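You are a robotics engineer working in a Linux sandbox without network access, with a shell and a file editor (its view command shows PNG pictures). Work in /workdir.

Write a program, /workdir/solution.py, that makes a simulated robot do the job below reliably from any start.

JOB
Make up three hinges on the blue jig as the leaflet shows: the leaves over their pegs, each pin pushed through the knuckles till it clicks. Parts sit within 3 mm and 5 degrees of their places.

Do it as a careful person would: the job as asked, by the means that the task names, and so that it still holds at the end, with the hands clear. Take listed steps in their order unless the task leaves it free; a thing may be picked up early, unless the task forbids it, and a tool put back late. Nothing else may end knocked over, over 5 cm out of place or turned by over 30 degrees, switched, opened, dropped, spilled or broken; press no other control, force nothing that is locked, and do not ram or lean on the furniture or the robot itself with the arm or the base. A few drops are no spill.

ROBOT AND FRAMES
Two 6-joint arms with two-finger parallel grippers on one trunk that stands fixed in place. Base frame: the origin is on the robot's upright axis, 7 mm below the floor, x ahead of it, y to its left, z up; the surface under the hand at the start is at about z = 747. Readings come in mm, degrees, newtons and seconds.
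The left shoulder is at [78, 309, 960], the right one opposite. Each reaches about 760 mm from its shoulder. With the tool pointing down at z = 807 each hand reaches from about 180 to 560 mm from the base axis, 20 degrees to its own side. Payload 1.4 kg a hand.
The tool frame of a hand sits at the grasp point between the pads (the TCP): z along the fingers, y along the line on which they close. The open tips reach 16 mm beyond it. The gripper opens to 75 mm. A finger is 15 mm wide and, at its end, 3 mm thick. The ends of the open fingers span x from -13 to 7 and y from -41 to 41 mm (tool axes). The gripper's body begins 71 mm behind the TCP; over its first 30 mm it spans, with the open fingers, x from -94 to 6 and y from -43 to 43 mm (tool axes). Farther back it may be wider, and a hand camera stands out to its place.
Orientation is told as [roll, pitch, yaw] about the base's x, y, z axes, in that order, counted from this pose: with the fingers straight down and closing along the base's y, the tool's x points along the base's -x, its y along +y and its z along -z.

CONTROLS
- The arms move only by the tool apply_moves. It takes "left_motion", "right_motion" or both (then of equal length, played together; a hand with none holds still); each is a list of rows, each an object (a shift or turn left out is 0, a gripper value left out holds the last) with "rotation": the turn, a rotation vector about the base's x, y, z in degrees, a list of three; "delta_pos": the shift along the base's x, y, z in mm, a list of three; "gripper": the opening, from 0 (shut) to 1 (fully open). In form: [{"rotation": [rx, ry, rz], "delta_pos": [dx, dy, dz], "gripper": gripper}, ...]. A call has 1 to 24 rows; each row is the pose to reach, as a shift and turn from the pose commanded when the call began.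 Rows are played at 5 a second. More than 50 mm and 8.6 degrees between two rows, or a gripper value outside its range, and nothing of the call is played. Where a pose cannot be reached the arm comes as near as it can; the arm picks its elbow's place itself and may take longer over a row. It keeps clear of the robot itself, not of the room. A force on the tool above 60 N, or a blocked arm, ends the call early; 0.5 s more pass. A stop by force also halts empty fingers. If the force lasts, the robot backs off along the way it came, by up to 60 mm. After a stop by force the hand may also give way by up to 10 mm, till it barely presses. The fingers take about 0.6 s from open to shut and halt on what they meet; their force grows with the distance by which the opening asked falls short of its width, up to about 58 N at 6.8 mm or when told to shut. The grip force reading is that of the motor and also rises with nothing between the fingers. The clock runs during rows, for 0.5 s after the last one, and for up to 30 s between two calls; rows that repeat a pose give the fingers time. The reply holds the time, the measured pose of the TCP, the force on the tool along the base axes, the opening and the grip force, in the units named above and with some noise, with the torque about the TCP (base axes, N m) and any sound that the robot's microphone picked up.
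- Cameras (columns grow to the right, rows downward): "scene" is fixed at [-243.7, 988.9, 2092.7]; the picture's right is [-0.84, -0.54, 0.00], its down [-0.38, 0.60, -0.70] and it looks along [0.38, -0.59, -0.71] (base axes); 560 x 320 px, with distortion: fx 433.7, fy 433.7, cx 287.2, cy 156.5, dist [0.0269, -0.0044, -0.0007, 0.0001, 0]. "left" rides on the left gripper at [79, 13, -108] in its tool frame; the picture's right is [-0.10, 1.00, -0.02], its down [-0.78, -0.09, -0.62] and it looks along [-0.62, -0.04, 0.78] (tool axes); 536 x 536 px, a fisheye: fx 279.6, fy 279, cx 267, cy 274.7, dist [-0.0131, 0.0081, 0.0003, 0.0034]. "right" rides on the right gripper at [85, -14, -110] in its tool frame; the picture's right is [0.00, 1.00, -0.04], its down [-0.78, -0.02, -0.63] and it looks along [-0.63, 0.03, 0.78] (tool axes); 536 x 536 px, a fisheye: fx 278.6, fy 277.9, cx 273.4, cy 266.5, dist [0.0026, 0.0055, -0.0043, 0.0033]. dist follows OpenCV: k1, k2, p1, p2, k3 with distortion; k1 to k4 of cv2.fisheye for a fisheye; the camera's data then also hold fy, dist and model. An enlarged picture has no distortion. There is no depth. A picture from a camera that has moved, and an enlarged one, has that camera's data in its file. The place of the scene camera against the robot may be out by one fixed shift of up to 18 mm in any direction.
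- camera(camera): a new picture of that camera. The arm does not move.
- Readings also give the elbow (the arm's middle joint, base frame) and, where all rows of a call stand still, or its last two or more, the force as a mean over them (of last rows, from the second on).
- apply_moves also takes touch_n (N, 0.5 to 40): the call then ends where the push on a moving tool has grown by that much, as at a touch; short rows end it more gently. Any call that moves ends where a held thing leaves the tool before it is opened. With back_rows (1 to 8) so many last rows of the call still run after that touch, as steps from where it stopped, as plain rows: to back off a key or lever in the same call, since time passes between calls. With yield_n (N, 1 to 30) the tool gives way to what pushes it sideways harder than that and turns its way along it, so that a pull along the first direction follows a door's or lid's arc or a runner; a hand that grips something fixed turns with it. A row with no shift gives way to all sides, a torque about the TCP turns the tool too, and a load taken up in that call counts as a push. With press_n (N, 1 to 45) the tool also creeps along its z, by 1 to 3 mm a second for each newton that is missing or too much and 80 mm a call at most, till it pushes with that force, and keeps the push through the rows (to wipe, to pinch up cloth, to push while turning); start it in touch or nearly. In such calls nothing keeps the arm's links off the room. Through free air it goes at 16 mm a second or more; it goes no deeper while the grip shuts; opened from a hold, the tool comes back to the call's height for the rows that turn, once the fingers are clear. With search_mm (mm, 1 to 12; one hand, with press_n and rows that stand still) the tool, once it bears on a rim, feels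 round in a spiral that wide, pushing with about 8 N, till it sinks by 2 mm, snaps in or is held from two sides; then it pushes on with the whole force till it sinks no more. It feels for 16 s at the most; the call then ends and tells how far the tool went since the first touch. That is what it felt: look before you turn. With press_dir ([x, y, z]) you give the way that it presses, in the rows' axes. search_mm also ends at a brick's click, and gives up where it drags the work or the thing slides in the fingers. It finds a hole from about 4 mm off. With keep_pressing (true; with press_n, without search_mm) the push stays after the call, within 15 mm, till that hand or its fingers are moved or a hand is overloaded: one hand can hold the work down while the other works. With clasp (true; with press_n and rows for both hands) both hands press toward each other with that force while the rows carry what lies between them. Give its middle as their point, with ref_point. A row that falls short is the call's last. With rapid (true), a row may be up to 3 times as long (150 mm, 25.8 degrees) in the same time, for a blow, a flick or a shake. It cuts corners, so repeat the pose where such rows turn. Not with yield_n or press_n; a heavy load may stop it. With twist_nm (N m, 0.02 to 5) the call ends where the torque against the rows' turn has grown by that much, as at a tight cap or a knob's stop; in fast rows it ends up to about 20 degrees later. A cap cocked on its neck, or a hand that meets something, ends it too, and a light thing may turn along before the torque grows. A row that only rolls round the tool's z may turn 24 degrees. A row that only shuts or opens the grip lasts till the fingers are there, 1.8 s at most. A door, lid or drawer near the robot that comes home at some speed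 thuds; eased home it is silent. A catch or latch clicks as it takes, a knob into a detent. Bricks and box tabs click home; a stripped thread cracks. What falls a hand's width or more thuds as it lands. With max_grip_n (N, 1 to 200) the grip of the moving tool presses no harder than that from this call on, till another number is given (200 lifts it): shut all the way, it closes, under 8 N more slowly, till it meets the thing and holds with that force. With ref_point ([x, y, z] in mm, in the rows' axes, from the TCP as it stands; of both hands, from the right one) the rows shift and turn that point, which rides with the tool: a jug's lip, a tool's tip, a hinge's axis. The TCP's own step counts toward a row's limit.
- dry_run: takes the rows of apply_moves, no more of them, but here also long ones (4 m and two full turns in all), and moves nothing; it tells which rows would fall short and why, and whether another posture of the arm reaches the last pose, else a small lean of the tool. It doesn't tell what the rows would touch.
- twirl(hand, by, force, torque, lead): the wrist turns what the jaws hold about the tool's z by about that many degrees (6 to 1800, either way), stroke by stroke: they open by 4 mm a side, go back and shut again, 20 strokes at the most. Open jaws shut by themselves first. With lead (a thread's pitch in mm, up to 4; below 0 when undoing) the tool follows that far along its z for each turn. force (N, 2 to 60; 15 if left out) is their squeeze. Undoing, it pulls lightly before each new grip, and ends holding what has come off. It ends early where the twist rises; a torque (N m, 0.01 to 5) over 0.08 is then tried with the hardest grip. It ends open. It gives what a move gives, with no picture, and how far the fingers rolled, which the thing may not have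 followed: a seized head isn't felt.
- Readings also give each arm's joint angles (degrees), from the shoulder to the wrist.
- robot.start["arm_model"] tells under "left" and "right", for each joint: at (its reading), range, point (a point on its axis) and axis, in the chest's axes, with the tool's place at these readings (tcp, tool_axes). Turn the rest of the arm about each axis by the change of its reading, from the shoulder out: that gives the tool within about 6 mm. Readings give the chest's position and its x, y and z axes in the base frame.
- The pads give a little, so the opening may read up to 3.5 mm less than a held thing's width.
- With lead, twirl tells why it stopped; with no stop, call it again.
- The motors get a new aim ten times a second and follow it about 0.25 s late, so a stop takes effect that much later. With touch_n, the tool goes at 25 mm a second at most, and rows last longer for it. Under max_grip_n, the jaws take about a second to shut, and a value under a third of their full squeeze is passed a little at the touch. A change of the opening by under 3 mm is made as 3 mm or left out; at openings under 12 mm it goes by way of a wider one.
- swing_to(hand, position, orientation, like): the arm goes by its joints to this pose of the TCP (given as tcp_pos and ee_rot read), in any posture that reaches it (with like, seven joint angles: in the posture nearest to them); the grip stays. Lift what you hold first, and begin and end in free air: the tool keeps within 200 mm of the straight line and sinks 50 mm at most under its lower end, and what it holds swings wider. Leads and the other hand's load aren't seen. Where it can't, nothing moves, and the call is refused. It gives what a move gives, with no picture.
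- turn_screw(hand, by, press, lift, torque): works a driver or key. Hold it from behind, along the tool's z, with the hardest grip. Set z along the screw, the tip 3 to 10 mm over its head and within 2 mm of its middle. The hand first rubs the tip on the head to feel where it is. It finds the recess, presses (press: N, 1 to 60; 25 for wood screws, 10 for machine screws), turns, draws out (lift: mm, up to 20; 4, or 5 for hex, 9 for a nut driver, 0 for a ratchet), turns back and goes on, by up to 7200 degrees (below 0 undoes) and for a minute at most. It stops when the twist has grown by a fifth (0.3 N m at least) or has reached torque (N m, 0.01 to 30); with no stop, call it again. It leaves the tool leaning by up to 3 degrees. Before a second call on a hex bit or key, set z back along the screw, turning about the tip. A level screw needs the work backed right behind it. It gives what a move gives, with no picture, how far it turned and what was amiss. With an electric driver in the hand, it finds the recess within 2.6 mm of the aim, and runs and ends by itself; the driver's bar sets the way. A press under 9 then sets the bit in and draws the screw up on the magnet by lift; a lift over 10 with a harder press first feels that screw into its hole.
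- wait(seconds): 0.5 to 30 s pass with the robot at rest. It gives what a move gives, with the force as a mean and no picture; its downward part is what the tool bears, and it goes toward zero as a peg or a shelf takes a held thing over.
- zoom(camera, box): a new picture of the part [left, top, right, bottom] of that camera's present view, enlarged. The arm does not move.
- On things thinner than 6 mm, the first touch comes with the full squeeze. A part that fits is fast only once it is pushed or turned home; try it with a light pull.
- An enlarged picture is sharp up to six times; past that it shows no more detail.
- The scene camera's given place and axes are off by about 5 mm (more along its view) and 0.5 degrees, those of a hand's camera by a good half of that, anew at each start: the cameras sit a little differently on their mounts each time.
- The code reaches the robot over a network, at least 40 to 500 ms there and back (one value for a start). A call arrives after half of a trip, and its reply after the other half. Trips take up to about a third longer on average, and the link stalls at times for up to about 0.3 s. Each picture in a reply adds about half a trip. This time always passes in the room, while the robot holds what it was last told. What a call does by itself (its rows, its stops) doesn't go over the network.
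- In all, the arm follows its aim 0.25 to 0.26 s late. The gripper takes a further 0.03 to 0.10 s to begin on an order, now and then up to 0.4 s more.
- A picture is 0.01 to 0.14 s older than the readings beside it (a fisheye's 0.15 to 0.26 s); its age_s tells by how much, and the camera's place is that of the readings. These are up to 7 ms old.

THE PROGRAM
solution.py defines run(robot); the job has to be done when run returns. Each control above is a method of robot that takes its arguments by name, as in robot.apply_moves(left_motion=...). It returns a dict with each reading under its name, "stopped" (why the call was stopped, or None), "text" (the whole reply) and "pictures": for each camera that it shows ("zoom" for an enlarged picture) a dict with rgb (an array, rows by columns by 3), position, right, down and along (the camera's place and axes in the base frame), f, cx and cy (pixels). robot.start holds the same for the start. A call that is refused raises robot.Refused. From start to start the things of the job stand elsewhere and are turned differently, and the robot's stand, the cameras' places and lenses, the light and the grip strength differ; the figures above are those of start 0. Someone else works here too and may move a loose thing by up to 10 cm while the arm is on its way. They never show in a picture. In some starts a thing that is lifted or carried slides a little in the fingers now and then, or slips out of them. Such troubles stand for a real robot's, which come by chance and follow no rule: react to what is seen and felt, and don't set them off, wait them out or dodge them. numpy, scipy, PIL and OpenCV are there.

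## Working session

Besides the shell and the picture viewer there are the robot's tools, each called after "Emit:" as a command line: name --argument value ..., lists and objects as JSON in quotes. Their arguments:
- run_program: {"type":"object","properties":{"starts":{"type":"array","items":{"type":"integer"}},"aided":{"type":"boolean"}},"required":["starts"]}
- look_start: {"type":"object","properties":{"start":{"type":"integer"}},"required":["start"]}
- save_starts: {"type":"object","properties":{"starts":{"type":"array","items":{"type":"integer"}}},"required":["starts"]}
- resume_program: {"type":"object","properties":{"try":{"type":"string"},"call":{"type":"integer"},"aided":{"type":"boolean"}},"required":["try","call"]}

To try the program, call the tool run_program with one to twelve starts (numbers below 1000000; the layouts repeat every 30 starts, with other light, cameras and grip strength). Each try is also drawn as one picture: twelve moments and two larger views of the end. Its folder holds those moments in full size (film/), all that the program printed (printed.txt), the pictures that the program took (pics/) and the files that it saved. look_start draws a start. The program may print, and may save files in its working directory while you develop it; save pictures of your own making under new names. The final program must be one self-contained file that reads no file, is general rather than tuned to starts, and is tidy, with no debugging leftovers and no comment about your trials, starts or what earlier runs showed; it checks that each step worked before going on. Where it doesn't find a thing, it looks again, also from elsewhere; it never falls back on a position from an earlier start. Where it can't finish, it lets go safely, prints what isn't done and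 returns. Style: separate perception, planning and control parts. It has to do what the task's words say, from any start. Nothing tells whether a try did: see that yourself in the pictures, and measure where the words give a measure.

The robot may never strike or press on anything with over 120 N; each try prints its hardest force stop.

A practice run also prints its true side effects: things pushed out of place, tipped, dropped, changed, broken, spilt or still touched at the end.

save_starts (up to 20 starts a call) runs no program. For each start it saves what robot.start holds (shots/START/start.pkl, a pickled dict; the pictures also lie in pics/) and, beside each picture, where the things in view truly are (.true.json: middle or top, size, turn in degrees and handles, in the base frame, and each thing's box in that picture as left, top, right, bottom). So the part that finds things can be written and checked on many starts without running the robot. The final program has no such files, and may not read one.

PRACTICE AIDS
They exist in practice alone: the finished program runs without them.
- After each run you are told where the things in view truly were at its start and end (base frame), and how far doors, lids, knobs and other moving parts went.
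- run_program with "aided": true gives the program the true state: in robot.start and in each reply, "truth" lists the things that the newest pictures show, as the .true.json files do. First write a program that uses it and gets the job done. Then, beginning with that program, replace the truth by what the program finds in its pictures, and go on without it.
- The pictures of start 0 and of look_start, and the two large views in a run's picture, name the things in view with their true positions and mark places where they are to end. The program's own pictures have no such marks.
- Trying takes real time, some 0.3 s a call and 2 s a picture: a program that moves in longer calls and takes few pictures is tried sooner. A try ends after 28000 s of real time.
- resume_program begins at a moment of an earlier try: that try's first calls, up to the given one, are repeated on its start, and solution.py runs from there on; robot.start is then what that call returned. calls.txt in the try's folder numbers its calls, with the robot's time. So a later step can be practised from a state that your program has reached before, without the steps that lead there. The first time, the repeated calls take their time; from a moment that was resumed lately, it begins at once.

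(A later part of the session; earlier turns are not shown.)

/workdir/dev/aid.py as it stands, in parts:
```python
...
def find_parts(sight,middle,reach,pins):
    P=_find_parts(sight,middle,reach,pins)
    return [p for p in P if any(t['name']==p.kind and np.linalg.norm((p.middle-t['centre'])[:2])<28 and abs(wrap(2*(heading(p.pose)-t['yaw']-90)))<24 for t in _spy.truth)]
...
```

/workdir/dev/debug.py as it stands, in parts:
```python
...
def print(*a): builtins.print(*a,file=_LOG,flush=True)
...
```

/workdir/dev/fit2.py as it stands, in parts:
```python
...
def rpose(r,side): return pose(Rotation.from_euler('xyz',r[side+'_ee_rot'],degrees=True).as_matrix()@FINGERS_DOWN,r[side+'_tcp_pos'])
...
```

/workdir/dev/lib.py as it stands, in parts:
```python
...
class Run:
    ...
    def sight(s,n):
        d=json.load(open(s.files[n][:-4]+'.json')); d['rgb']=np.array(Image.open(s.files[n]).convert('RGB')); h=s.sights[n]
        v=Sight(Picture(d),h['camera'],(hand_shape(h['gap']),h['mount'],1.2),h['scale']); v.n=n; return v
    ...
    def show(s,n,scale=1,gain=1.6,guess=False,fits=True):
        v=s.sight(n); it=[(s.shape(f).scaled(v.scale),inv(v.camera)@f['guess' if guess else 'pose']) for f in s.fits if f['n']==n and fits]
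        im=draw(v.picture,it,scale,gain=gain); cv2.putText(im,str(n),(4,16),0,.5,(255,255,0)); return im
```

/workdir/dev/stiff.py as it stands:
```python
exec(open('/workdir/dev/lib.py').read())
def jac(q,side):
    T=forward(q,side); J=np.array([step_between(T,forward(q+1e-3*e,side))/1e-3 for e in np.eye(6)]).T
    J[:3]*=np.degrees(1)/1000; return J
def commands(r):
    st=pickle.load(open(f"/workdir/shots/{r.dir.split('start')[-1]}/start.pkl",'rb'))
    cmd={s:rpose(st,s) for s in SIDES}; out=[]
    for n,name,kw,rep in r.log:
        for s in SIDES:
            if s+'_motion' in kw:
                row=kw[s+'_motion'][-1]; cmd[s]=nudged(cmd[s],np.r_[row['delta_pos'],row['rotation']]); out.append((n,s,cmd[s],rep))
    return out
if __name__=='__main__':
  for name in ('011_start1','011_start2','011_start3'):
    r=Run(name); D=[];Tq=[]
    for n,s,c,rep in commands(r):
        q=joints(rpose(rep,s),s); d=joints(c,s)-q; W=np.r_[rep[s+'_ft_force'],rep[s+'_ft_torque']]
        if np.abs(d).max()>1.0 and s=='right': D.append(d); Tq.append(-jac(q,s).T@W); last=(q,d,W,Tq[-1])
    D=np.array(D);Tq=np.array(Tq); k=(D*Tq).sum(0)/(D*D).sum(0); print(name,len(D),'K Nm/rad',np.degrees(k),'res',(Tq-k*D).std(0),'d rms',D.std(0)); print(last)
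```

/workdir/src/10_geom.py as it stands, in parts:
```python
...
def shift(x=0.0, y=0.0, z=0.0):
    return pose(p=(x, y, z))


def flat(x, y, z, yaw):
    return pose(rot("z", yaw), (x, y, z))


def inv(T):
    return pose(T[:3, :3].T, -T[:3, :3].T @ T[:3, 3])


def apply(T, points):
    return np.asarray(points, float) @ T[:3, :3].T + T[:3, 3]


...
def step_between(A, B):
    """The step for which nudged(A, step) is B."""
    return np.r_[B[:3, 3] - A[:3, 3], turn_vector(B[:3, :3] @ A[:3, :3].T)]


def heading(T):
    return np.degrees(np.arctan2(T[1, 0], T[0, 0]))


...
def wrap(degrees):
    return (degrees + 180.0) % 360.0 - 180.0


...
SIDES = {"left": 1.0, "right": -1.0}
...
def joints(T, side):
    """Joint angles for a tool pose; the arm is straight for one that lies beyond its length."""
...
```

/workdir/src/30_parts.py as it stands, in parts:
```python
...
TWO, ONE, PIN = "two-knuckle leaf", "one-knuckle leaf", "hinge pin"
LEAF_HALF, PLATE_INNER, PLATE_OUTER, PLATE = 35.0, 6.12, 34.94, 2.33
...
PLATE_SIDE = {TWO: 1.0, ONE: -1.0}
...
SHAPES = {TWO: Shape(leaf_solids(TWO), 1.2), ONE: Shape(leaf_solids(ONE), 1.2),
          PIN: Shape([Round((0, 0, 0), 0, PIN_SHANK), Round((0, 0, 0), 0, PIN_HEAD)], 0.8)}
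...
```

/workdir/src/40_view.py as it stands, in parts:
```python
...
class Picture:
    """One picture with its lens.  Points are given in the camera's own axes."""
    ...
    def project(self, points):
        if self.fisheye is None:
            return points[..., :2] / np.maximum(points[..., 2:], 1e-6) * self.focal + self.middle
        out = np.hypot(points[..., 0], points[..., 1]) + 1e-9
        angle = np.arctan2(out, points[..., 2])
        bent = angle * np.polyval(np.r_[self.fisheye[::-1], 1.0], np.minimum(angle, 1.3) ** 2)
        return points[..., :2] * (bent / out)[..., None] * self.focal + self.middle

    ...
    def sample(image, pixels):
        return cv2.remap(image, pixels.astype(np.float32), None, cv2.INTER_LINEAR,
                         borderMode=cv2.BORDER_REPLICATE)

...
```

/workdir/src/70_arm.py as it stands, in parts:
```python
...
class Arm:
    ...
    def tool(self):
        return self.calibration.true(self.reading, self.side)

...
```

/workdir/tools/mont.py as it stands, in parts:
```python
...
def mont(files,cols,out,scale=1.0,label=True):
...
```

```bash
cd /workdir && grep -h "^      \[" runs/012_start*/dev.txt | cut -c1-250; grep -B8 MISHAP runs/012_start{3,4,5}/dev.txt -h | cut -c1-150 | sed 's/  */ /g'; head -12 runs/012_start7/dev.txt | cut -c1-200
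```

```text
      [323] stopped in row 7 (right hand): the arm was blocked; the commanded pose is now the measured one ['stopped in row 7 (right hand): the arm was blocked; the commanded pose is now the measured one']
      [198] stopped in row 4 (right hand): the held thing left the tool; the commanded pose is now the measured one ['stopped in row 4 (right hand): the held thing left the tool; the commanded pose is now the measured one']
      [321] None ['heard: snap']
      [373] None ['heard: snap']
      [428] None ['heard: snap']
      [488] None ['heard: snap']
      [537] None ['heard: snap']
      [302] None ['heard: snap']
      [360] None ['heard: snap']
      [421] None ['heard: snap']
 push 16.5 [-60.4 -2.4 -0.4 -0.3 0.6 -0.4] [-13.7 -2.7 1.1] [ 0.8 -0.8 0.8 -3.9 0. -0.1] 
 push 18.0 [-59.8 -2.3 -0.9 -0.1 0.4 -0.4] [-16.8 -4.4 -0.4] [ 0.8 -0.8 0.8 -4.4 0. -0.1] [-65.4 0.8 -5.4 -0.2 0.6 0.9]
 push 19.5 [-59.5 -2.8 -1.6 -0.2 0.4 -0.3] [-19.5 -5.1 -0.7] [ 0.8 -0.8 0.8 -4.6 0. 0. ] 
 push 21.0 [-58.7 -3. -1.5 -0.3 0.4 -0.2] [-18.6 -5.6 0. ] [ 0.8 -0.8 0.8 -4.8 0. 0. ] [-62.6 1. -5. -0.7 3. 0.7]
 push 22.5 [-58.3 -3.2 -1. -0.2 0.5 -0.2] [-20.2 -6.3 -0.4] [ 0.8 -0.8 0.8 -5. 0. -0. ] 
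 [323] stopped in row 7 (right hand): the arm was blocked; the commanded pose is now the measured one ['stopped in row 7 (right hand): the arm wa
 push 24.0 [-76.3 -7.4 -3.8 -1.1 4.8 0.2] [-1.7 -2.3 0.9] [0. 0. 0. 0. 0. 0.] [-80.2 -3.6 -6.4 -1.4 7.4 1.1]
[286-329] 464s place_pin 2 jig56 hin84 jig82 jig67 jig58 jig59 jig62 jig70 jig70 jig72 jig73 jig0
MISHAP that is no hinge pin
--
 hold = self.pick(arm, part, grasp)
 File "solution.py", line 1240, in g
 try: r=f(self,*a,**k); return r
 ~^^^^^^^^^^^^^
 File "solution.py", line 1046, in pick
 raise Mishap(f"that is no {part.kind}")
 ~~~~~~^^^^^^^^^^^^^^^^^^^^^^^^^^^
 File "solution.py", line 1268, in _mis
 print('MISHAP',*a); raise _Stop(*a)
--
 lower 2.0 [-0.4 0.9 0.5 -0.1 0.1 0.1]
 lower 0.5 [-0. 0.1 0.7 0. 0.1 0. ]
 seated? 0.91 [ 0.03 -0.16 0.48 -0.3 0.28 0.1 ]
[172-185] 282s place_leaf two 2 jig72 two87 jig82 two91 jig83
 pre [ 0.2 0.1 0.4 0.1 -0.1 0.1]
 at [ 0.5 0.8 0.4 0.1 -0.1 0.2] [ 0.3 -0.3 -0.3 -0. 0.2 0.2]
[186-197] 300s pick one right p20 at [ 42. -278.8 -11.2 -1.2 -0.5 0.2] gap-width -1.0 hold [-0. -0.3 0.3 0.1 -0.3 -0. ] one88 one88 one86
 [198] stopped in row 4 (right hand): the held thing left the tool; the commanded pose is now the measured one ['stopped in row 4 (right hand): t
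MISHAP the one-knuckle leaf is not seen in the hand
--
 ~^^^^^^^^^^^^^
 File "solution.py", line 1102, in place_leaf
 hold, sight = self.in_hand(arm, kind, hold, self.pad_corners(station, jig))
 ~~~~~~~~~~~~^^^^^^^^^^^^^^^^^^^^^^^^^^^^^^^^^^^^^^^^^^^^^^^^^
 File "solution.py", line 1078, in in_hand
 raise Mishap(f"the {kind} is not seen in the hand")
 ~~~~~~^^^^^^^^^^^^^^^^^^^^^^^^^^^^^^^^^^^^^^^
 File "solution.py", line 1268, in _mis
 print('MISHAP',*a); raise _Stop(*a)
--
 push 4.5 [-31.6 1.4 0. 0.2 0. 0. ] [-4.9 -1.8 1.4] [-0.3 -0.8 0.7 -0.8 -0.1 0.2] 
 push 6.0 [-24.3 0.8 0.8 0.2 -1. 0.7] [-3.5 -0.1 -1. ] [-0.4 -0.7 0.7 -0.9 -0.2 0.3] [-27.8 -0.7 0.4 0.2 -0.5 0.6]
 push 6.0 [-16.6 0.9 1. 0.1 -0.9 0.7] [-4.2 0.1 -1.9] [-0.3 -0.4 0.2 -0.4 -0.6 -0.1] 
 push 6.0 [-7. 1.2 1.1 0.1 -0.7 0.3] [-4.6 0.1 -0.4] [-0.2 -0.1 -0.2 -0. -1. -0.5] [-10. 0.4 0.4 -0.2 -0.9 0.1]
 push 5.0 [ 0.5 0.8 0.6 0.1 -0.2 0.2] [-4.8 0.4 -0.4] [-0.1 0.2 -0.6 0.3 -1.2 -0.6] 
 [373] None ['heard: snap']
 push 5.0 [3.8 1. 0.6 0.1 0.9 0. ] [-8. -1.2 0.3] [-0.1 0.3 -0.7 0.4 -1.3 -0.7] [ 1.2 -0.2 0.5 0.1 0.9 0. ]
[340-379] 484s place_pin 0 jig68 hin85 jig81 jig78 jig76 jig77 jig75 jig71 jig72 jig68 jig67 jig70
MISHAP the hinge pin no longer lies as it did
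--
 hold = self.pick(arm, part, grasp)
 File "solution.py", line 1240, in g
 try: r=f(self,*a,**k); return r
 ~^^^^^^^^^^^^^
 File "solution.py", line 1041, in pick
 raise Mishap(f"the {part.kind} no longer lies as it did")
 ~~~~~~^^^^^^^^^^^^^^^^^^^^^^^^^^^^^^^^^^^^^^^^^^^^^
 File "solution.py", line 1268, in _mis
 print('MISHAP',*a); raise _Stop(*a)
[4-21] 28s calibrate left scale 1.076 jig [ 514.5  -142.46  761.05] -3.9 err [-0.  -0.3  0.4 -4.6 -1.1 -1.9] jig74 jig78 jig75 jig75 jig75 jig75 jig73 jig76 jig76 jig76 jig76 jig73
[24-41] 60s calibrate right scale 1.074 jig [ 490.21 -164.6   760.57] -7.0 err [-2.6 -1.2  1.2  4.4 -1.1 -0.4] jig73 jig76 jig76 jig32 jig32 jig32 jig78 jig74 jig74 jig74 jig74 jig73
[1-50] 86s survey 
    hin [ -93.7 -222.4    0.6   -0.    -0.3    0.4] 0.67 jig73 jig76 jig76 jig32 jig32 jig32 jig78 jig74 jig74 jig74 jig74 jig73
MISHAP not every two-knuckle leaf could be fitted
Traceback (most recent call last):
  File "solution.py", line 1257, in run
    try: _run(_spy)
         ~~~~^^^^^^
  File "solution.py", line 1199, in run
    job.fit_all(kind)
    ~~~~~~~~~~~^^^^^^
```

```bash
cd /workdir && sed -n '/pick hin/,$p' runs/012_start3/dev.txt | cut -c1-150 | sed 's/  */ /g' | head -7; for s in 5 6; do grep "push" runs/012_start$s/dev.txt | sed 's/  */ /g;s/\[ /[/g' | awk '{printf "%s:%s ",$2,$3} END{print ""}'; done
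cat > dev/find5.py <<'EOF'
exec(open('/workdir/dev/lib.py').read())
def truth_in_jig(r):
    th=[t for n in sorted(r.sights)[:29] for t in r.calls[n][2]['truth']]; U={(t['name'],tuple(t['centre'])):t for t in th if t['name'] in SHAPES}; th=list(U.values())
    pins=[t for t in th if t['name']==PIN]; s=r.sights[max(r.sights)]['scale']
    J=flat(*np.mean([t['centre'] for t in pins],0),np.mean([t['yaw'] for t in pins])+90)@shift(97-28.3*s,268,6)
    return [(t['name'],apply(inv(J),t['centre']),wrap(t['yaw']+90-heading(J))) for t in th]
def inner(kind):
    if kind==PIN: return np.array([(x,0,0) for x in np.linspace(-9,64,30)])
    return np.array([(x,PLATE_SIDE[kind]*y,PLATE) for x in np.linspace(-31,31,8) for y in (10,16,28,32)])
if __name__=='__main__':
  for name in sys.argv[1:]:
    r=Run(name); TT=truth_in_jig(r); N=sorted(r.sights); first=[n for n in N if np.allclose(r.sights[n]['jig'] if r.sights[n]['jig'] is not None else 0,r.sights[N[-1]]['jig'])][:4]; jig=r.sights[N[-1]]['jig']
    for n in first:
        v=r.sight(n); tool=v.camera@r.sights[n]['mount']; line=f'{name[-2:]} {n}'
        for pins in (0,1):
            line+=' |'
            for p in find_parts(v,np.r_[tool[:2,3],jig[2,3]-(9 if pins else 13)],170,pins):
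                m=apply(inv(jig),p.middle); ok=any(k==p.kind and np.linalg.norm((m-c)[:2])<22 and abs(wrap(heading(inv(jig)@p.pose)-y))<10 for k,c,y in TT)
                c=Picture.sample(v.picture.rgb,v.picture.project(apply(inv(v.camera)@p.pose,inner(p.kind)*v.scale))[None])[0]+8; ch=np.log(c[:,0]/c[:,1:].min(1))
                line+=f" {'' if ok else 'X'}{p.score*100:.0f}({np.median(ch)*100:.0f},{np.median(c):.0f})"
        print(line)
EOF
(python dev/find5.py 011_start{0,1,2,3} 012_start4 > /tmp/a.txt & python dev/find5.py 012_start{5,6,7,8} > /tmp/b.txt; wait); cat /tmp/a.txt /tmp/b.txt
```

```text
[272-285] 405s pick hin right p20 at [-101.3 -267.7 -11.2 0. -0.2 -0. ] gap-width -1.6 hold [ 0.9 0.1 -1.2 0. -0.5 0.2] hin82 hin79 hin75
 push 0.0 [-67.7 0.3 1. 0.1 -0. -0.1] [-1.2 -1.6 -0.5] [-0. -0. -0.2 0.1 -0. 0.1] 
 push 0 [-66.1 -1.1 -1.5 -0.3 1.1 0.1] [-3.3 -1.4 -0.4] [-0. 0.1 -0.2 0. -0.1 0.2] [-66.8 1.2 -1.4 -1.1 1.8 0.3]
 push 1.5 [-65.6 -1.6 -2.3 -0.4 0.9 0.2] [-1.9 -0.5 0.2] [ 0.1 -0.4 0.5 -0.7 -0.3 0. ] 
 push 3.0 [-65.1 -2. -2.1 -0.2 0.2 0.1] [-2.3 -0.9 -0.2] [ 0.3 -0.8 0.8 -1.3 -0.4 -0.1] [-63.9 -0.3 -5.8 -0.9 -0.1 0.6]
 push 4.5 [-64.6 -2.1 -0.8 -0.2 0.3 -0.2] [-4.6 -0.9 -0.7] [ 0.3 -0.8 0.7 -1.3 -0.4 -0.3] 
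 push 6.0 [-64.1 -2.3 -0.4 -0.4 0.4 -0.2] [-5.5 -2.7 -0.7] [ 0.4 -0.8 0.8 -1.5 -0.4 -0.3] [-68.6 0.2 -4.5 -0.5 -1.5 0.5]
0.0:[-74.8 0:[-69.7 0:[-66.1 0:[-62.8 0:[-59.4 0:[-56.4 0:[-54.7 1.5:[-46.1 1.5:[-41. 1.5:[-39.5 3.0:[-33.2 3.0:[-32.1 4.5:[-30.7 6.0:[-29.9 7.5:[-23. 7.5:[-16.2 7.5:[-6.6 6.5:[0.1 6.5:[5.2 0.0:[-74.9 0:[-70.2 0:[-64.9 0:[-59.7 0:[-55.8 0:[-51. 0:[-47.6 0:[-43.7 0:[-42. 1.5:[-36. 1.5:[-34.7 3.0:[-32.9 4.5:[-31.6 6.0:[-24.3 6.0:[-16.6 6.0:[-7. 5.0:[0.5 5.0:[3.8 
0.0:[-69.6 0:[-64.3 0:[-60.9 0:[-56.5 0:[-53. 0:[-48.9 0:[-44.5 0:[-41.7 1.5:[-39.1 3.0:[-32.9 3.0:[-32.1 4.5:[-30.7 6.0:[-29.9 7.5:[-28.6 9.0:[-20. 8.0:[-7.2 7.0:[0.3 7.0:[4. 0.0:[-69.3 0:[-64.8 0:[-59.9 0:[-55.4 0:[-52.5 1.5:[-44. 1.5:[-39. 1.5:[-38.4 3.0:[-37.7 4.5:[-36.6 6.0:[-31.9 6.0:[-30. 7.5:[-29.1 9.0:[-28.2 10.5:[-27.2 12.0:[-26.6 13.5:[-25.6 15.0:[-8.5 14.0:[7. 0.0:[-70. 0:[-64.7 0:[-60. 0:[-56.2 0:[-51.7 0:[-48. 0:[-46.8 1.5:[-45.1 3.0:[-43.5 4.5:[-37.8 4.5:[-37.2 6.0:[-35.8 7.5:[-34.9 9.0:[-34.1 10.5:[-33.1 12.0:[-13.8 11.0:[-1. 
t0 43 | 73(2,37) 68(5,40) 66(4,44) | 75(12,103) X70(60,75) X65(63,75) 60(53,72) 53(13,96)
t0 45 | 65(6,36) | X67(59,67) 59(12,87) X59(-34,58) 51(12,91)
t0 48 | 75(7,44) 72(8,47) 61(8,38) | X66(-32,44) X63(19,154) X56(22,119) X52(22,115)
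t0 50 | 69(10,42) 57(12,38) | X61(-29,49)
t1 43 | 74(-1,53) 71(-0,49) 70(-0,46) | 70(36,116) X70(51,124) X67(52,132) X56(-11,37) X55(11,191) X53(10,212)
t1 45 | 68(1,46) X53(54,89) | 59(10,127) X58(-28,87) 55(9,126) 51(7,127)
t1 48 | 70(3,45) 69(4,49) 60(4,35) | X69(-22,58)
t1 50 | 63(6,35) 55(5,39) | X62(-20,64)
t2 43 | 75(-8,41) 74(-8,38) 70(-7,44) X53(-25,59) | X73(38,83) X69(41,99) 68(35,92) 64(-5,109) 56(-4,114)
t2 45 | 66(-8,35) | X69(-30,57) 61(-2,96) 59(-1,97) 55(-3,98)
t2 48 | 67(10,35) 64(12,38) 63(14,42) | X53(-16,37)
t2 50 | 64(14,35) | X55(-5,34)
t3 41 | 70(5,32) 67(5,30) 63(3,29) X53(-32,43) | X73(53,72) 70(12,89) X69(57,74)
t3 43 | 67(6,29) 60(4,33) | X56(-26,52) 54(15,82) 53(17,78)
t3 46 | 67(-6,42) 67(-4,36) 63(-2,33) | X64(-35,44) X61(10,126) X57(9,131) X51(9,141)
t3 48 | 60(-1,40) 51(1,34) |
t4 43 | 79(-0,47) 78(0,52) 70(-0,57) X53(-15,80) | X73(46,120) X69(12,210) X58(12,209) X51(-10,31)
t4 45 | 74(1,45) 73(2,56) X50(47,74) | X67(-21,75) 58(14,111) 56(12,112) X51(48,101) 50(12,116)
t4 48 | 74(9,58) 68(8,40) 67(7,45) | X52(-23,55)
t4 50 | 66(8,41) | X66(-11,35) X52(18,43)
t5 41 | 65(15,39) 61(13,38) 56(12,37) | X69(56,92) X67(58,93) 51(22,99) 51(20,110)
t5 43 | 65(17,36) 63(16,41) | X58(-9,62) 53(21,109) 53(22,104) 51(23,103)
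t5 46 | 82(4,54) 74(6,51) 71(4,56) | X71(-23,73) X62(83,81) X58(23,154) X56(21,198)
t5 48 | 79(8,45) 64(10,46) | X67(-26,58)
t6 43 | 75(-3,45) 72(-5,38) 69(-4,40) X54(-24,59) | X74(47,92) 72(42,92) X72(49,97) 54(27,62)
t6 45 | 74(-3,36) 70(-4,32) | X64(-36,49) X60(-1,21) X51(7,90) 50(43,53) 50(5,99)
t6 48 | 82(0,44) 78(-0,42) 70(2,60) X52(-33,52) | X66(7,122) X59(-37,49) X56(8,101) X51(46,88)
t6 50 | 77(2,46) | X62(-27,39) X50(27,45)
t7 43 | 77(-4,33) 71(-3,35) 68(-2,39) X52(-29,54) | X72(79,97) 67(52,93) X67(85,101) 61(3,116) X57(5,148) 56(4,109)
t7 45 | 74(-1,34) 69(-3,37) | X65(-37,56) 60(5,97) X57(6,97) X57(-1,25) 52(4,103)
t7 48 | 72(-3,34) 72(-2,41) 67(-3,28) | X58(4,91) X55(5,101) X55(-29,41)
t7 50 | 68(-1,35) 62(-2,33) |
t8 42 | 80(2,30) 76(3,35) 73(1,32) | X69(59,81) X65(61,81) 63(8,110) 61(9,107) X58(44,67) X54(-5,18)
t8 44 | 74(3,31) | 57(58,73) 56(8,105) 56(9,95)
t8 47 | 76(-3,50) 76(-3,53) 71(-2,46) | X61(-32,52)
t8 49 | 73(-1,44) 68(-0,44) |
```

```bash
cd /workdir && python - <<'EOF'
exec(open('/workdir/dev/lib.py').read())
r=Run('012_start4')
for n in range(196,202): 
    if 'right_finger_gap' in r.calls[n][2]: print(n,r.calls[n][0],r.calls[n][2]['time'],r.calls[n][2]['right_finger_gap'],r.calls[n][2]['right_tcp_pos'])
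r=Run('012_start3'); N=[n for n in sorted(r.sights) if n>286]; print(N)
r8=Run('012_start8'); N8=[n for n in sorted(r8.sights) if n>380]; print(N8)
mont([r.show(N[1]),r.show(N[2],fits=False),r.show(N[3],fits=False),r8.show(N8[3],fits=False),r8.show(N8[6],fits=False),r8.show(N8[-4],fits=False)],3,'/tmp/m.png')
EOF
```

```text
196 apply_moves 299.6 40.0 [495.0, -373.0, 798.5]
198 apply_moves 302.0 0.0 [497.2, -334.6, 817.3]
199 apply_moves 305.1 0.0 [506.8, -93.3, 821.0]
201 apply_moves 307.4 0.0 [504.0, -92.1, 800.9]
[287, 289, 300, 303, 306, 309, 312, 315, 318, 321, 324, 326, 329, 335, 336]
[381, 392, 395, 398, 401, 404, 407, 410, 413, 416, 419, 422, 424, 427]
```

View /tmp/m.png

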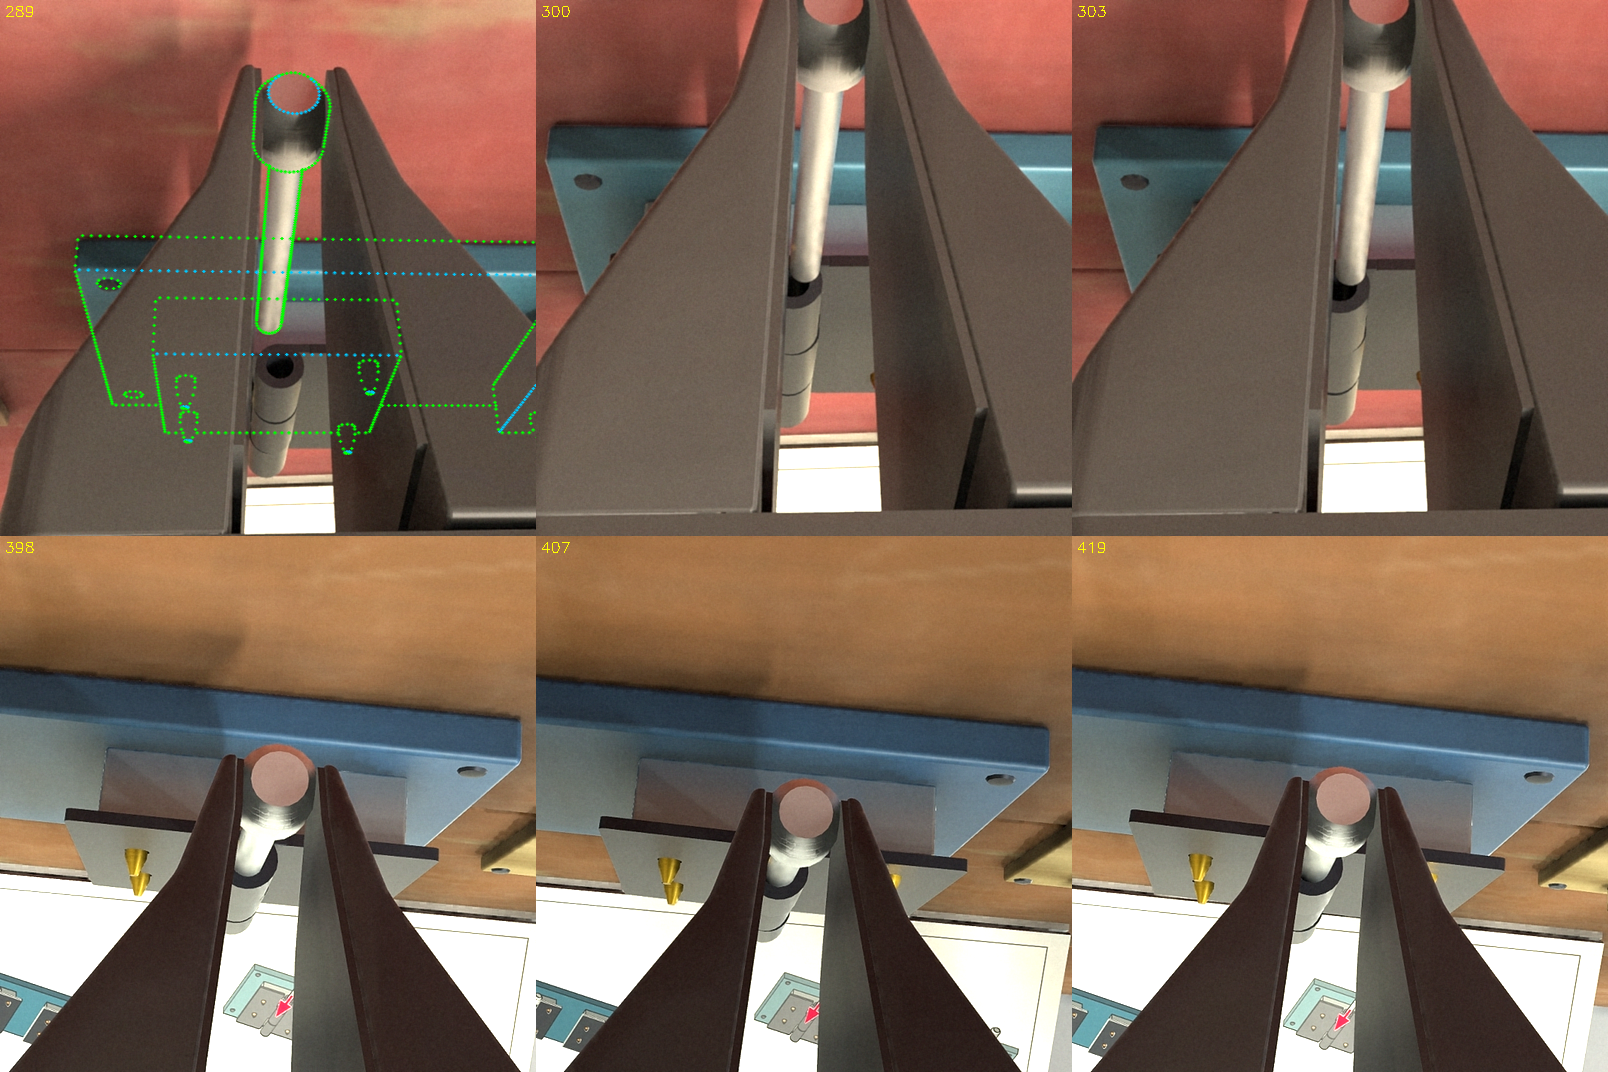

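```bash
cd /workdir && cat > dev/small.py <<'EOF'
exec(open('/workdir/dev/stiff.py').read().split("if __name__")[0])
r=Run('012_start3'); prev=None
for n,s,c,rep in commands(r):
    q=joints(rpose(rep,s),s); qc=joints(c,s)
    if 288<=n<=298: print(n,len(r.calls[n][1][s+'_motion']),'dcmd',(qc-prev[1]).round(2),'dq',(q-prev[0]).round(2),'c-q',(qc-q).round(2),step_between(c,rpose(rep,s))[:3].round(1))
    prev=(q,qc)
for name in ('011_start1','011_start2','011_start3','012_start5','012_start6','012_start8'):
    r=Run(name); prev={}; X={s:[] for s in SIDES}
    for n,s,c,rep in commands(r):
        q=joints(rpose(rep,s),s); qc=joints(c,s)
        if s in prev and np.abs(qc-q).max()<1.2: X[s].append(np.r_[q-prev[s],qc-q])
        prev[s]=q
    for s in SIDES:
        A=np.array(X[s]); print(name,s[0],' '.join(f"{A[A[:,j]>.15,6+j].mean():.2f}/{A[A[:,j]<-.15,6+j].mean():.2f}~{A[A[:,j]>.15,6+j].std():.2f}" for j in range(6)))
EOF
python dev/small.py
```

```text
288 6 dcmd [ 0.36  2.91  1.69 -4.44 -0.48 -0.61] dq [ 0.48  3.09  1.49 -4.16 -0.67 -0.62] c-q [ 0.03  0.32 -0.32  0.03 -0.03 -0.11] [-0.5 -0.9  1. ]
290 4 dcmd [-0.56  0.74 -2.19  0.92  0.43  0.73] dq [-0.47  1.06 -2.48  0.82  0.37  0.74] c-q [-0.05  0.   -0.03  0.13  0.04 -0.12] [ 0.1  0.4 -0. ]
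291 3 dcmd [ 0.18 -0.75  0.61 -0.21 -0.33 -0.37] dq [ 0.03 -0.28  0.54 -0.13 -0.01 -0.24] c-q [ 0.1  -0.47  0.04  0.05 -0.28 -0.26] [-0.7 -0.8 -3.3]
292 2 dcmd [-0.01  0.24 -0.61  0.15 -0.02  0.12] dq [ 0.25 -0.03 -0.67  0.37 -0.23  0.02] c-q [-0.16 -0.2   0.1  -0.17 -0.07 -0.15] [-1.5  0.4 -1.2]
293 3 dcmd [-0.2   0.08  0.67 -0.33  0.27 -0.01] dq [-0.24 -0.02  0.91 -0.49  0.14 -0.32] c-q [-0.12 -0.1  -0.14 -0.01  0.06  0.16] [-1.4 -0.3 -1.4]
294 3 dcmd [ 0.14  0.06 -0.76  0.38 -0.13  0.28] dq [ 0.07  0.01 -0.32  0.26 -0.1   0.13] c-q [-0.06 -0.04 -0.58  0.11  0.03  0.31] [-2.7 -2.  -2.8]
295 2 dcmd [-0.05  0.    0.03 -0.19  0.13 -0.  ] dq [-0.02  0.01 -0.08 -0.08  0.04  0.05] c-q [-0.09 -0.05 -0.47 -0.    0.12  0.26] [-2.5 -1.9 -2.4]
296 2 dcmd [ 0.01 -0.01  0.06  0.08 -0.02 -0.02] dq [-0.05  0.04 -0.07 -0.08  0.15 -0.03] c-q [-0.02 -0.1  -0.34  0.15 -0.05  0.27] [-1.6 -0.9 -2.2]
297 2 dcmd [ 0.05 -0.08  0.1   0.09 -0.19  0.03] dq [ 0.02 -0.08  0.23 -0.   -0.04 -0.05] c-q [ 0.01 -0.1  -0.47  0.25 -0.21  0.35] [-2.1 -1.  -2.7]
298 4 dcmd [-0.59  1.34 -1.91  0.75  0.26  0.55] dq [-0.47  0.79 -1.92  0.82  0.12  0.5 ] c-q [-0.12  0.45 -0.46  0.18 -0.07  0.4 ] [-1.4  0.5  1.5]
011_start1 l 0.18/-0.02~0.20 0.10/-0.26~0.34 0.06/-0.06~0.39 -0.12/-0.20~0.35 0.08/-0.17~0.20 0.03/-0.30~0.17
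011_start1 r -0.01/-0.15~0.13 0.19/-0.37~0.30 -0.09/-0.09~0.34 -0.08/-0.13~0.42 0.09/-0.08~0.17 0.19/-0.09~0.16
011_start2 l 0.10/-0.11~0.11 0.36/-0.13~0.20 -0.23/-0.38~0.34 0.11/0.07~0.26 0.20/-0.08~0.16 0.04/-0.05~0.11
011_start2 r 0.02/-0.15~0.14 0.13/-0.32~0.16 0.11/0.07~0.27 -0.24/-0.19~0.30 0.03/-0.06~0.24 0.15/-0.02~0.18
011_start3 l 0.06/-0.03~0.16 0.25/-0.14~0.23 -0.08/-0.08~0.28 -0.17/-0.04~0.22 0.03/-0.01~0.18 0.05/-0.07~0.19
011_start3 r -0.03/-0.16~0.12 0.11/-0.27~0.31 0.09/0.05~0.36 -0.08/-0.12~0.32 0.00/-0.07~0.21 0.14/-0.04~0.20
012_start5 l 0.09/-0.04~0.12 0.26/-0.30~0.24 -0.09/-0.13~0.24 -0.10/-0.08~0.32 0.16/0.01~0.16 0.04/-0.13~0.20
012_start5 r 0.07/-0.09~0.13 0.21/-0.25~0.31 -0.02/-0.03~0.43 -0.16/-0.11~0.42 0.06/-0.14~0.21 -0.01/-0.10~0.17
012_start6 l 0.00/-0.10~0.13 0.36/-0.05~0.26 -0.06/-0.15~0.36 0.00/-0.09~0.33 0.13/-0.00~0.16 0.10/-0.09~0.16
012_start6 r 0.01/-0.18~0.14 0.26/-0.24~0.18 0.02/-0.11~0.30 -0.17/-0.17~0.38 0.04/-0.12~0.25 0.10/-0.11~0.18
012_start8 l 0.06/-0.04~0.12 0.29/-0.27~0.17 -0.05/-0.12~0.24 -0.07/-0.08~0.31 0.05/-0.10~0.22 0.08/-0.15~0.17
012_start8 r 0.04/-0.16~0.09 0.26/-0.24~0.24 -0.17/-0.13~0.44 -0.24/-0.07~0.40 0.07/-0.06~0.26 0.11/-0.08~0.17
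```

```bash
cd /workdir && python - <<'EOF'
import re,glob,numpy as np
np.set_printoptions(precision=2,suppress=True,linewidth=170)
D={}
for f in glob.glob('runs/012_*/dev.txt'):
    cur=[]
    for l in open(f):
        v=[np.array(x.split(),float) for x in re.findall(r'\[([-\d. ]+ [-\d. ]+)\]',l)]
        if l.startswith('   pre'): cur=[v[0]]
        elif l.startswith('   at'): cur.append(v[0])
        elif ' pick ' in l and len(v)==2: D.setdefault(l.split()[3],[]).append(np.r_[cur[0][:3],cur[1][:3],v[1],len(cur)])
for k,A in D.items(): A=np.array(A); print(k,len(A),'\n mean',A.mean(0),'\n std',A.std(0),'\n max',np.abs(A).max(0))
EOF
grep -h "lower 0.5\|place_leaf" runs/012_*/dev.txt | sed 's/  */ /g;s/\[ /[/g' | awk '/lower/{printf "%s,%s,%s ",$3,$4,$5} /place/{printf "%s| ",$4}'; grep -h "lay_down" runs/012_*/dev.txt | sed 's/  */ /g'
```

```text
two 18 
 mean [ 0.15 -0.23  0.22  0.03 -0.34  0.09 -0.03  0.02 -0.28  0.01 -0.   -0.07  2.61] 
 std [0.47 0.8  0.32 0.36 0.78 0.29 0.77 0.08 1.05 0.24 0.17 0.15 0.89] 
 max [1.2 2.7 0.9 0.8 1.6 0.5 1.3 0.1 2.1 0.5 0.3 0.4 4. ]
one 16 
 mean [ 0.2   0.26  0.07  0.07  0.22  0.16  0.41 -0.26 -0.08  0.01 -0.07 -0.01  2.75] 
 std [0.58 0.54 0.5  0.54 0.83 0.6  0.86 0.12 1.1  0.27 0.16 0.2  0.83] 
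 max [1.8 1.1 1.2 1.1 2.1 1.8 1.8 0.4 2.1 0.5 0.3 0.5 4. ]
hin 9 
 mean [-0.22  0.57  0.04 -0.27  0.74  0.06  0.   -0.    0.14 -0.08  0.29  0.29  2.44] 
 std [0.79 0.59 0.48 0.55 0.55 0.43 2.   0.12 1.67 0.15 0.59 0.4  0.83] 
 max [2.  1.5 0.9 1.2 2.  0.9 3.9 0.2 3.2 0.4 1.  1.1 4. ]
[0.3,0.3,0.9 two| [-0.3,-0.1,3. two| [-0.4,0.2,1.8 two| [0.1,0.4,1.2 one| [1.7,1.1,10.6 [-0.3,-0.7,1.6 one| [-0.6,-0.4,0.9 one| [0.2,-0.,2.3 two| [-0.5,0.1,0.4 two| [-0.,0.1,0.7 two| one| station)| 1102,| [-0.2,-0.1,2.1 two| [-0.7,0.6,0.9 two| [-0.9,-0.2,2.8 two| [-0.2,-0.2,1.5 one| [-0.4,0.1,0.9 one| [2.6,0.9,11.7 [0.3,-0.4,2.3 one| [-0.4,0.,2.7 two| [-0.5,0.,1.6 two| [0.8,0.7,7.9 [0.,-0.4,0.8 two| [-0.,0.3,2.3 one| [0.1,0.7,-0.3 one| [-0.2,-0.4,0.3 one| [0.4,0.4,1.7 two| [-0.9,0.2,1.9 two| [-0.4,-0.1,2.1 two| [-0.4,0.2,1.2 one| [0.3,0.3,1.4 one| [-0.3,-0.1,0.8 one| [224-230] 330s lay_down [-115. -100. -24.2 0. 0. -51.3] -> [-115.2 -99.6 -22.1 -0.2 0.2 -51.3] one82
[139-144] 222s lay_down [-115. -100. -23.9 0. 0. -51.6] -> [-113.9 -101.1 -19.7 0. -0.3 -51.5] two82
[95-101] 166s lay_down [-115. -100. -24.8 -0. -0. -102.4] -> [-116.4 -99.7 -23.7 -0.1 0. -102.5] two85
[160-167] 266s lay_down [-115. -100. -24.8 0. 0. -62.4] -> [-113.2 -98.8 -23.6 0.4 -0.3 -62.4] two87
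[261-268] 417s lay_down [-115. -100. -24.8 0. 0. -62.4] -> [-116.7 -100.5 -23. -0.4 0.2 -62.4] one88
[340-346] 526s lay_down [-115. -100. -24.8 0. 0. 97.6] -> [-114.6 -100.7 -22.4 -0.5 0.1 97.6] one84
```

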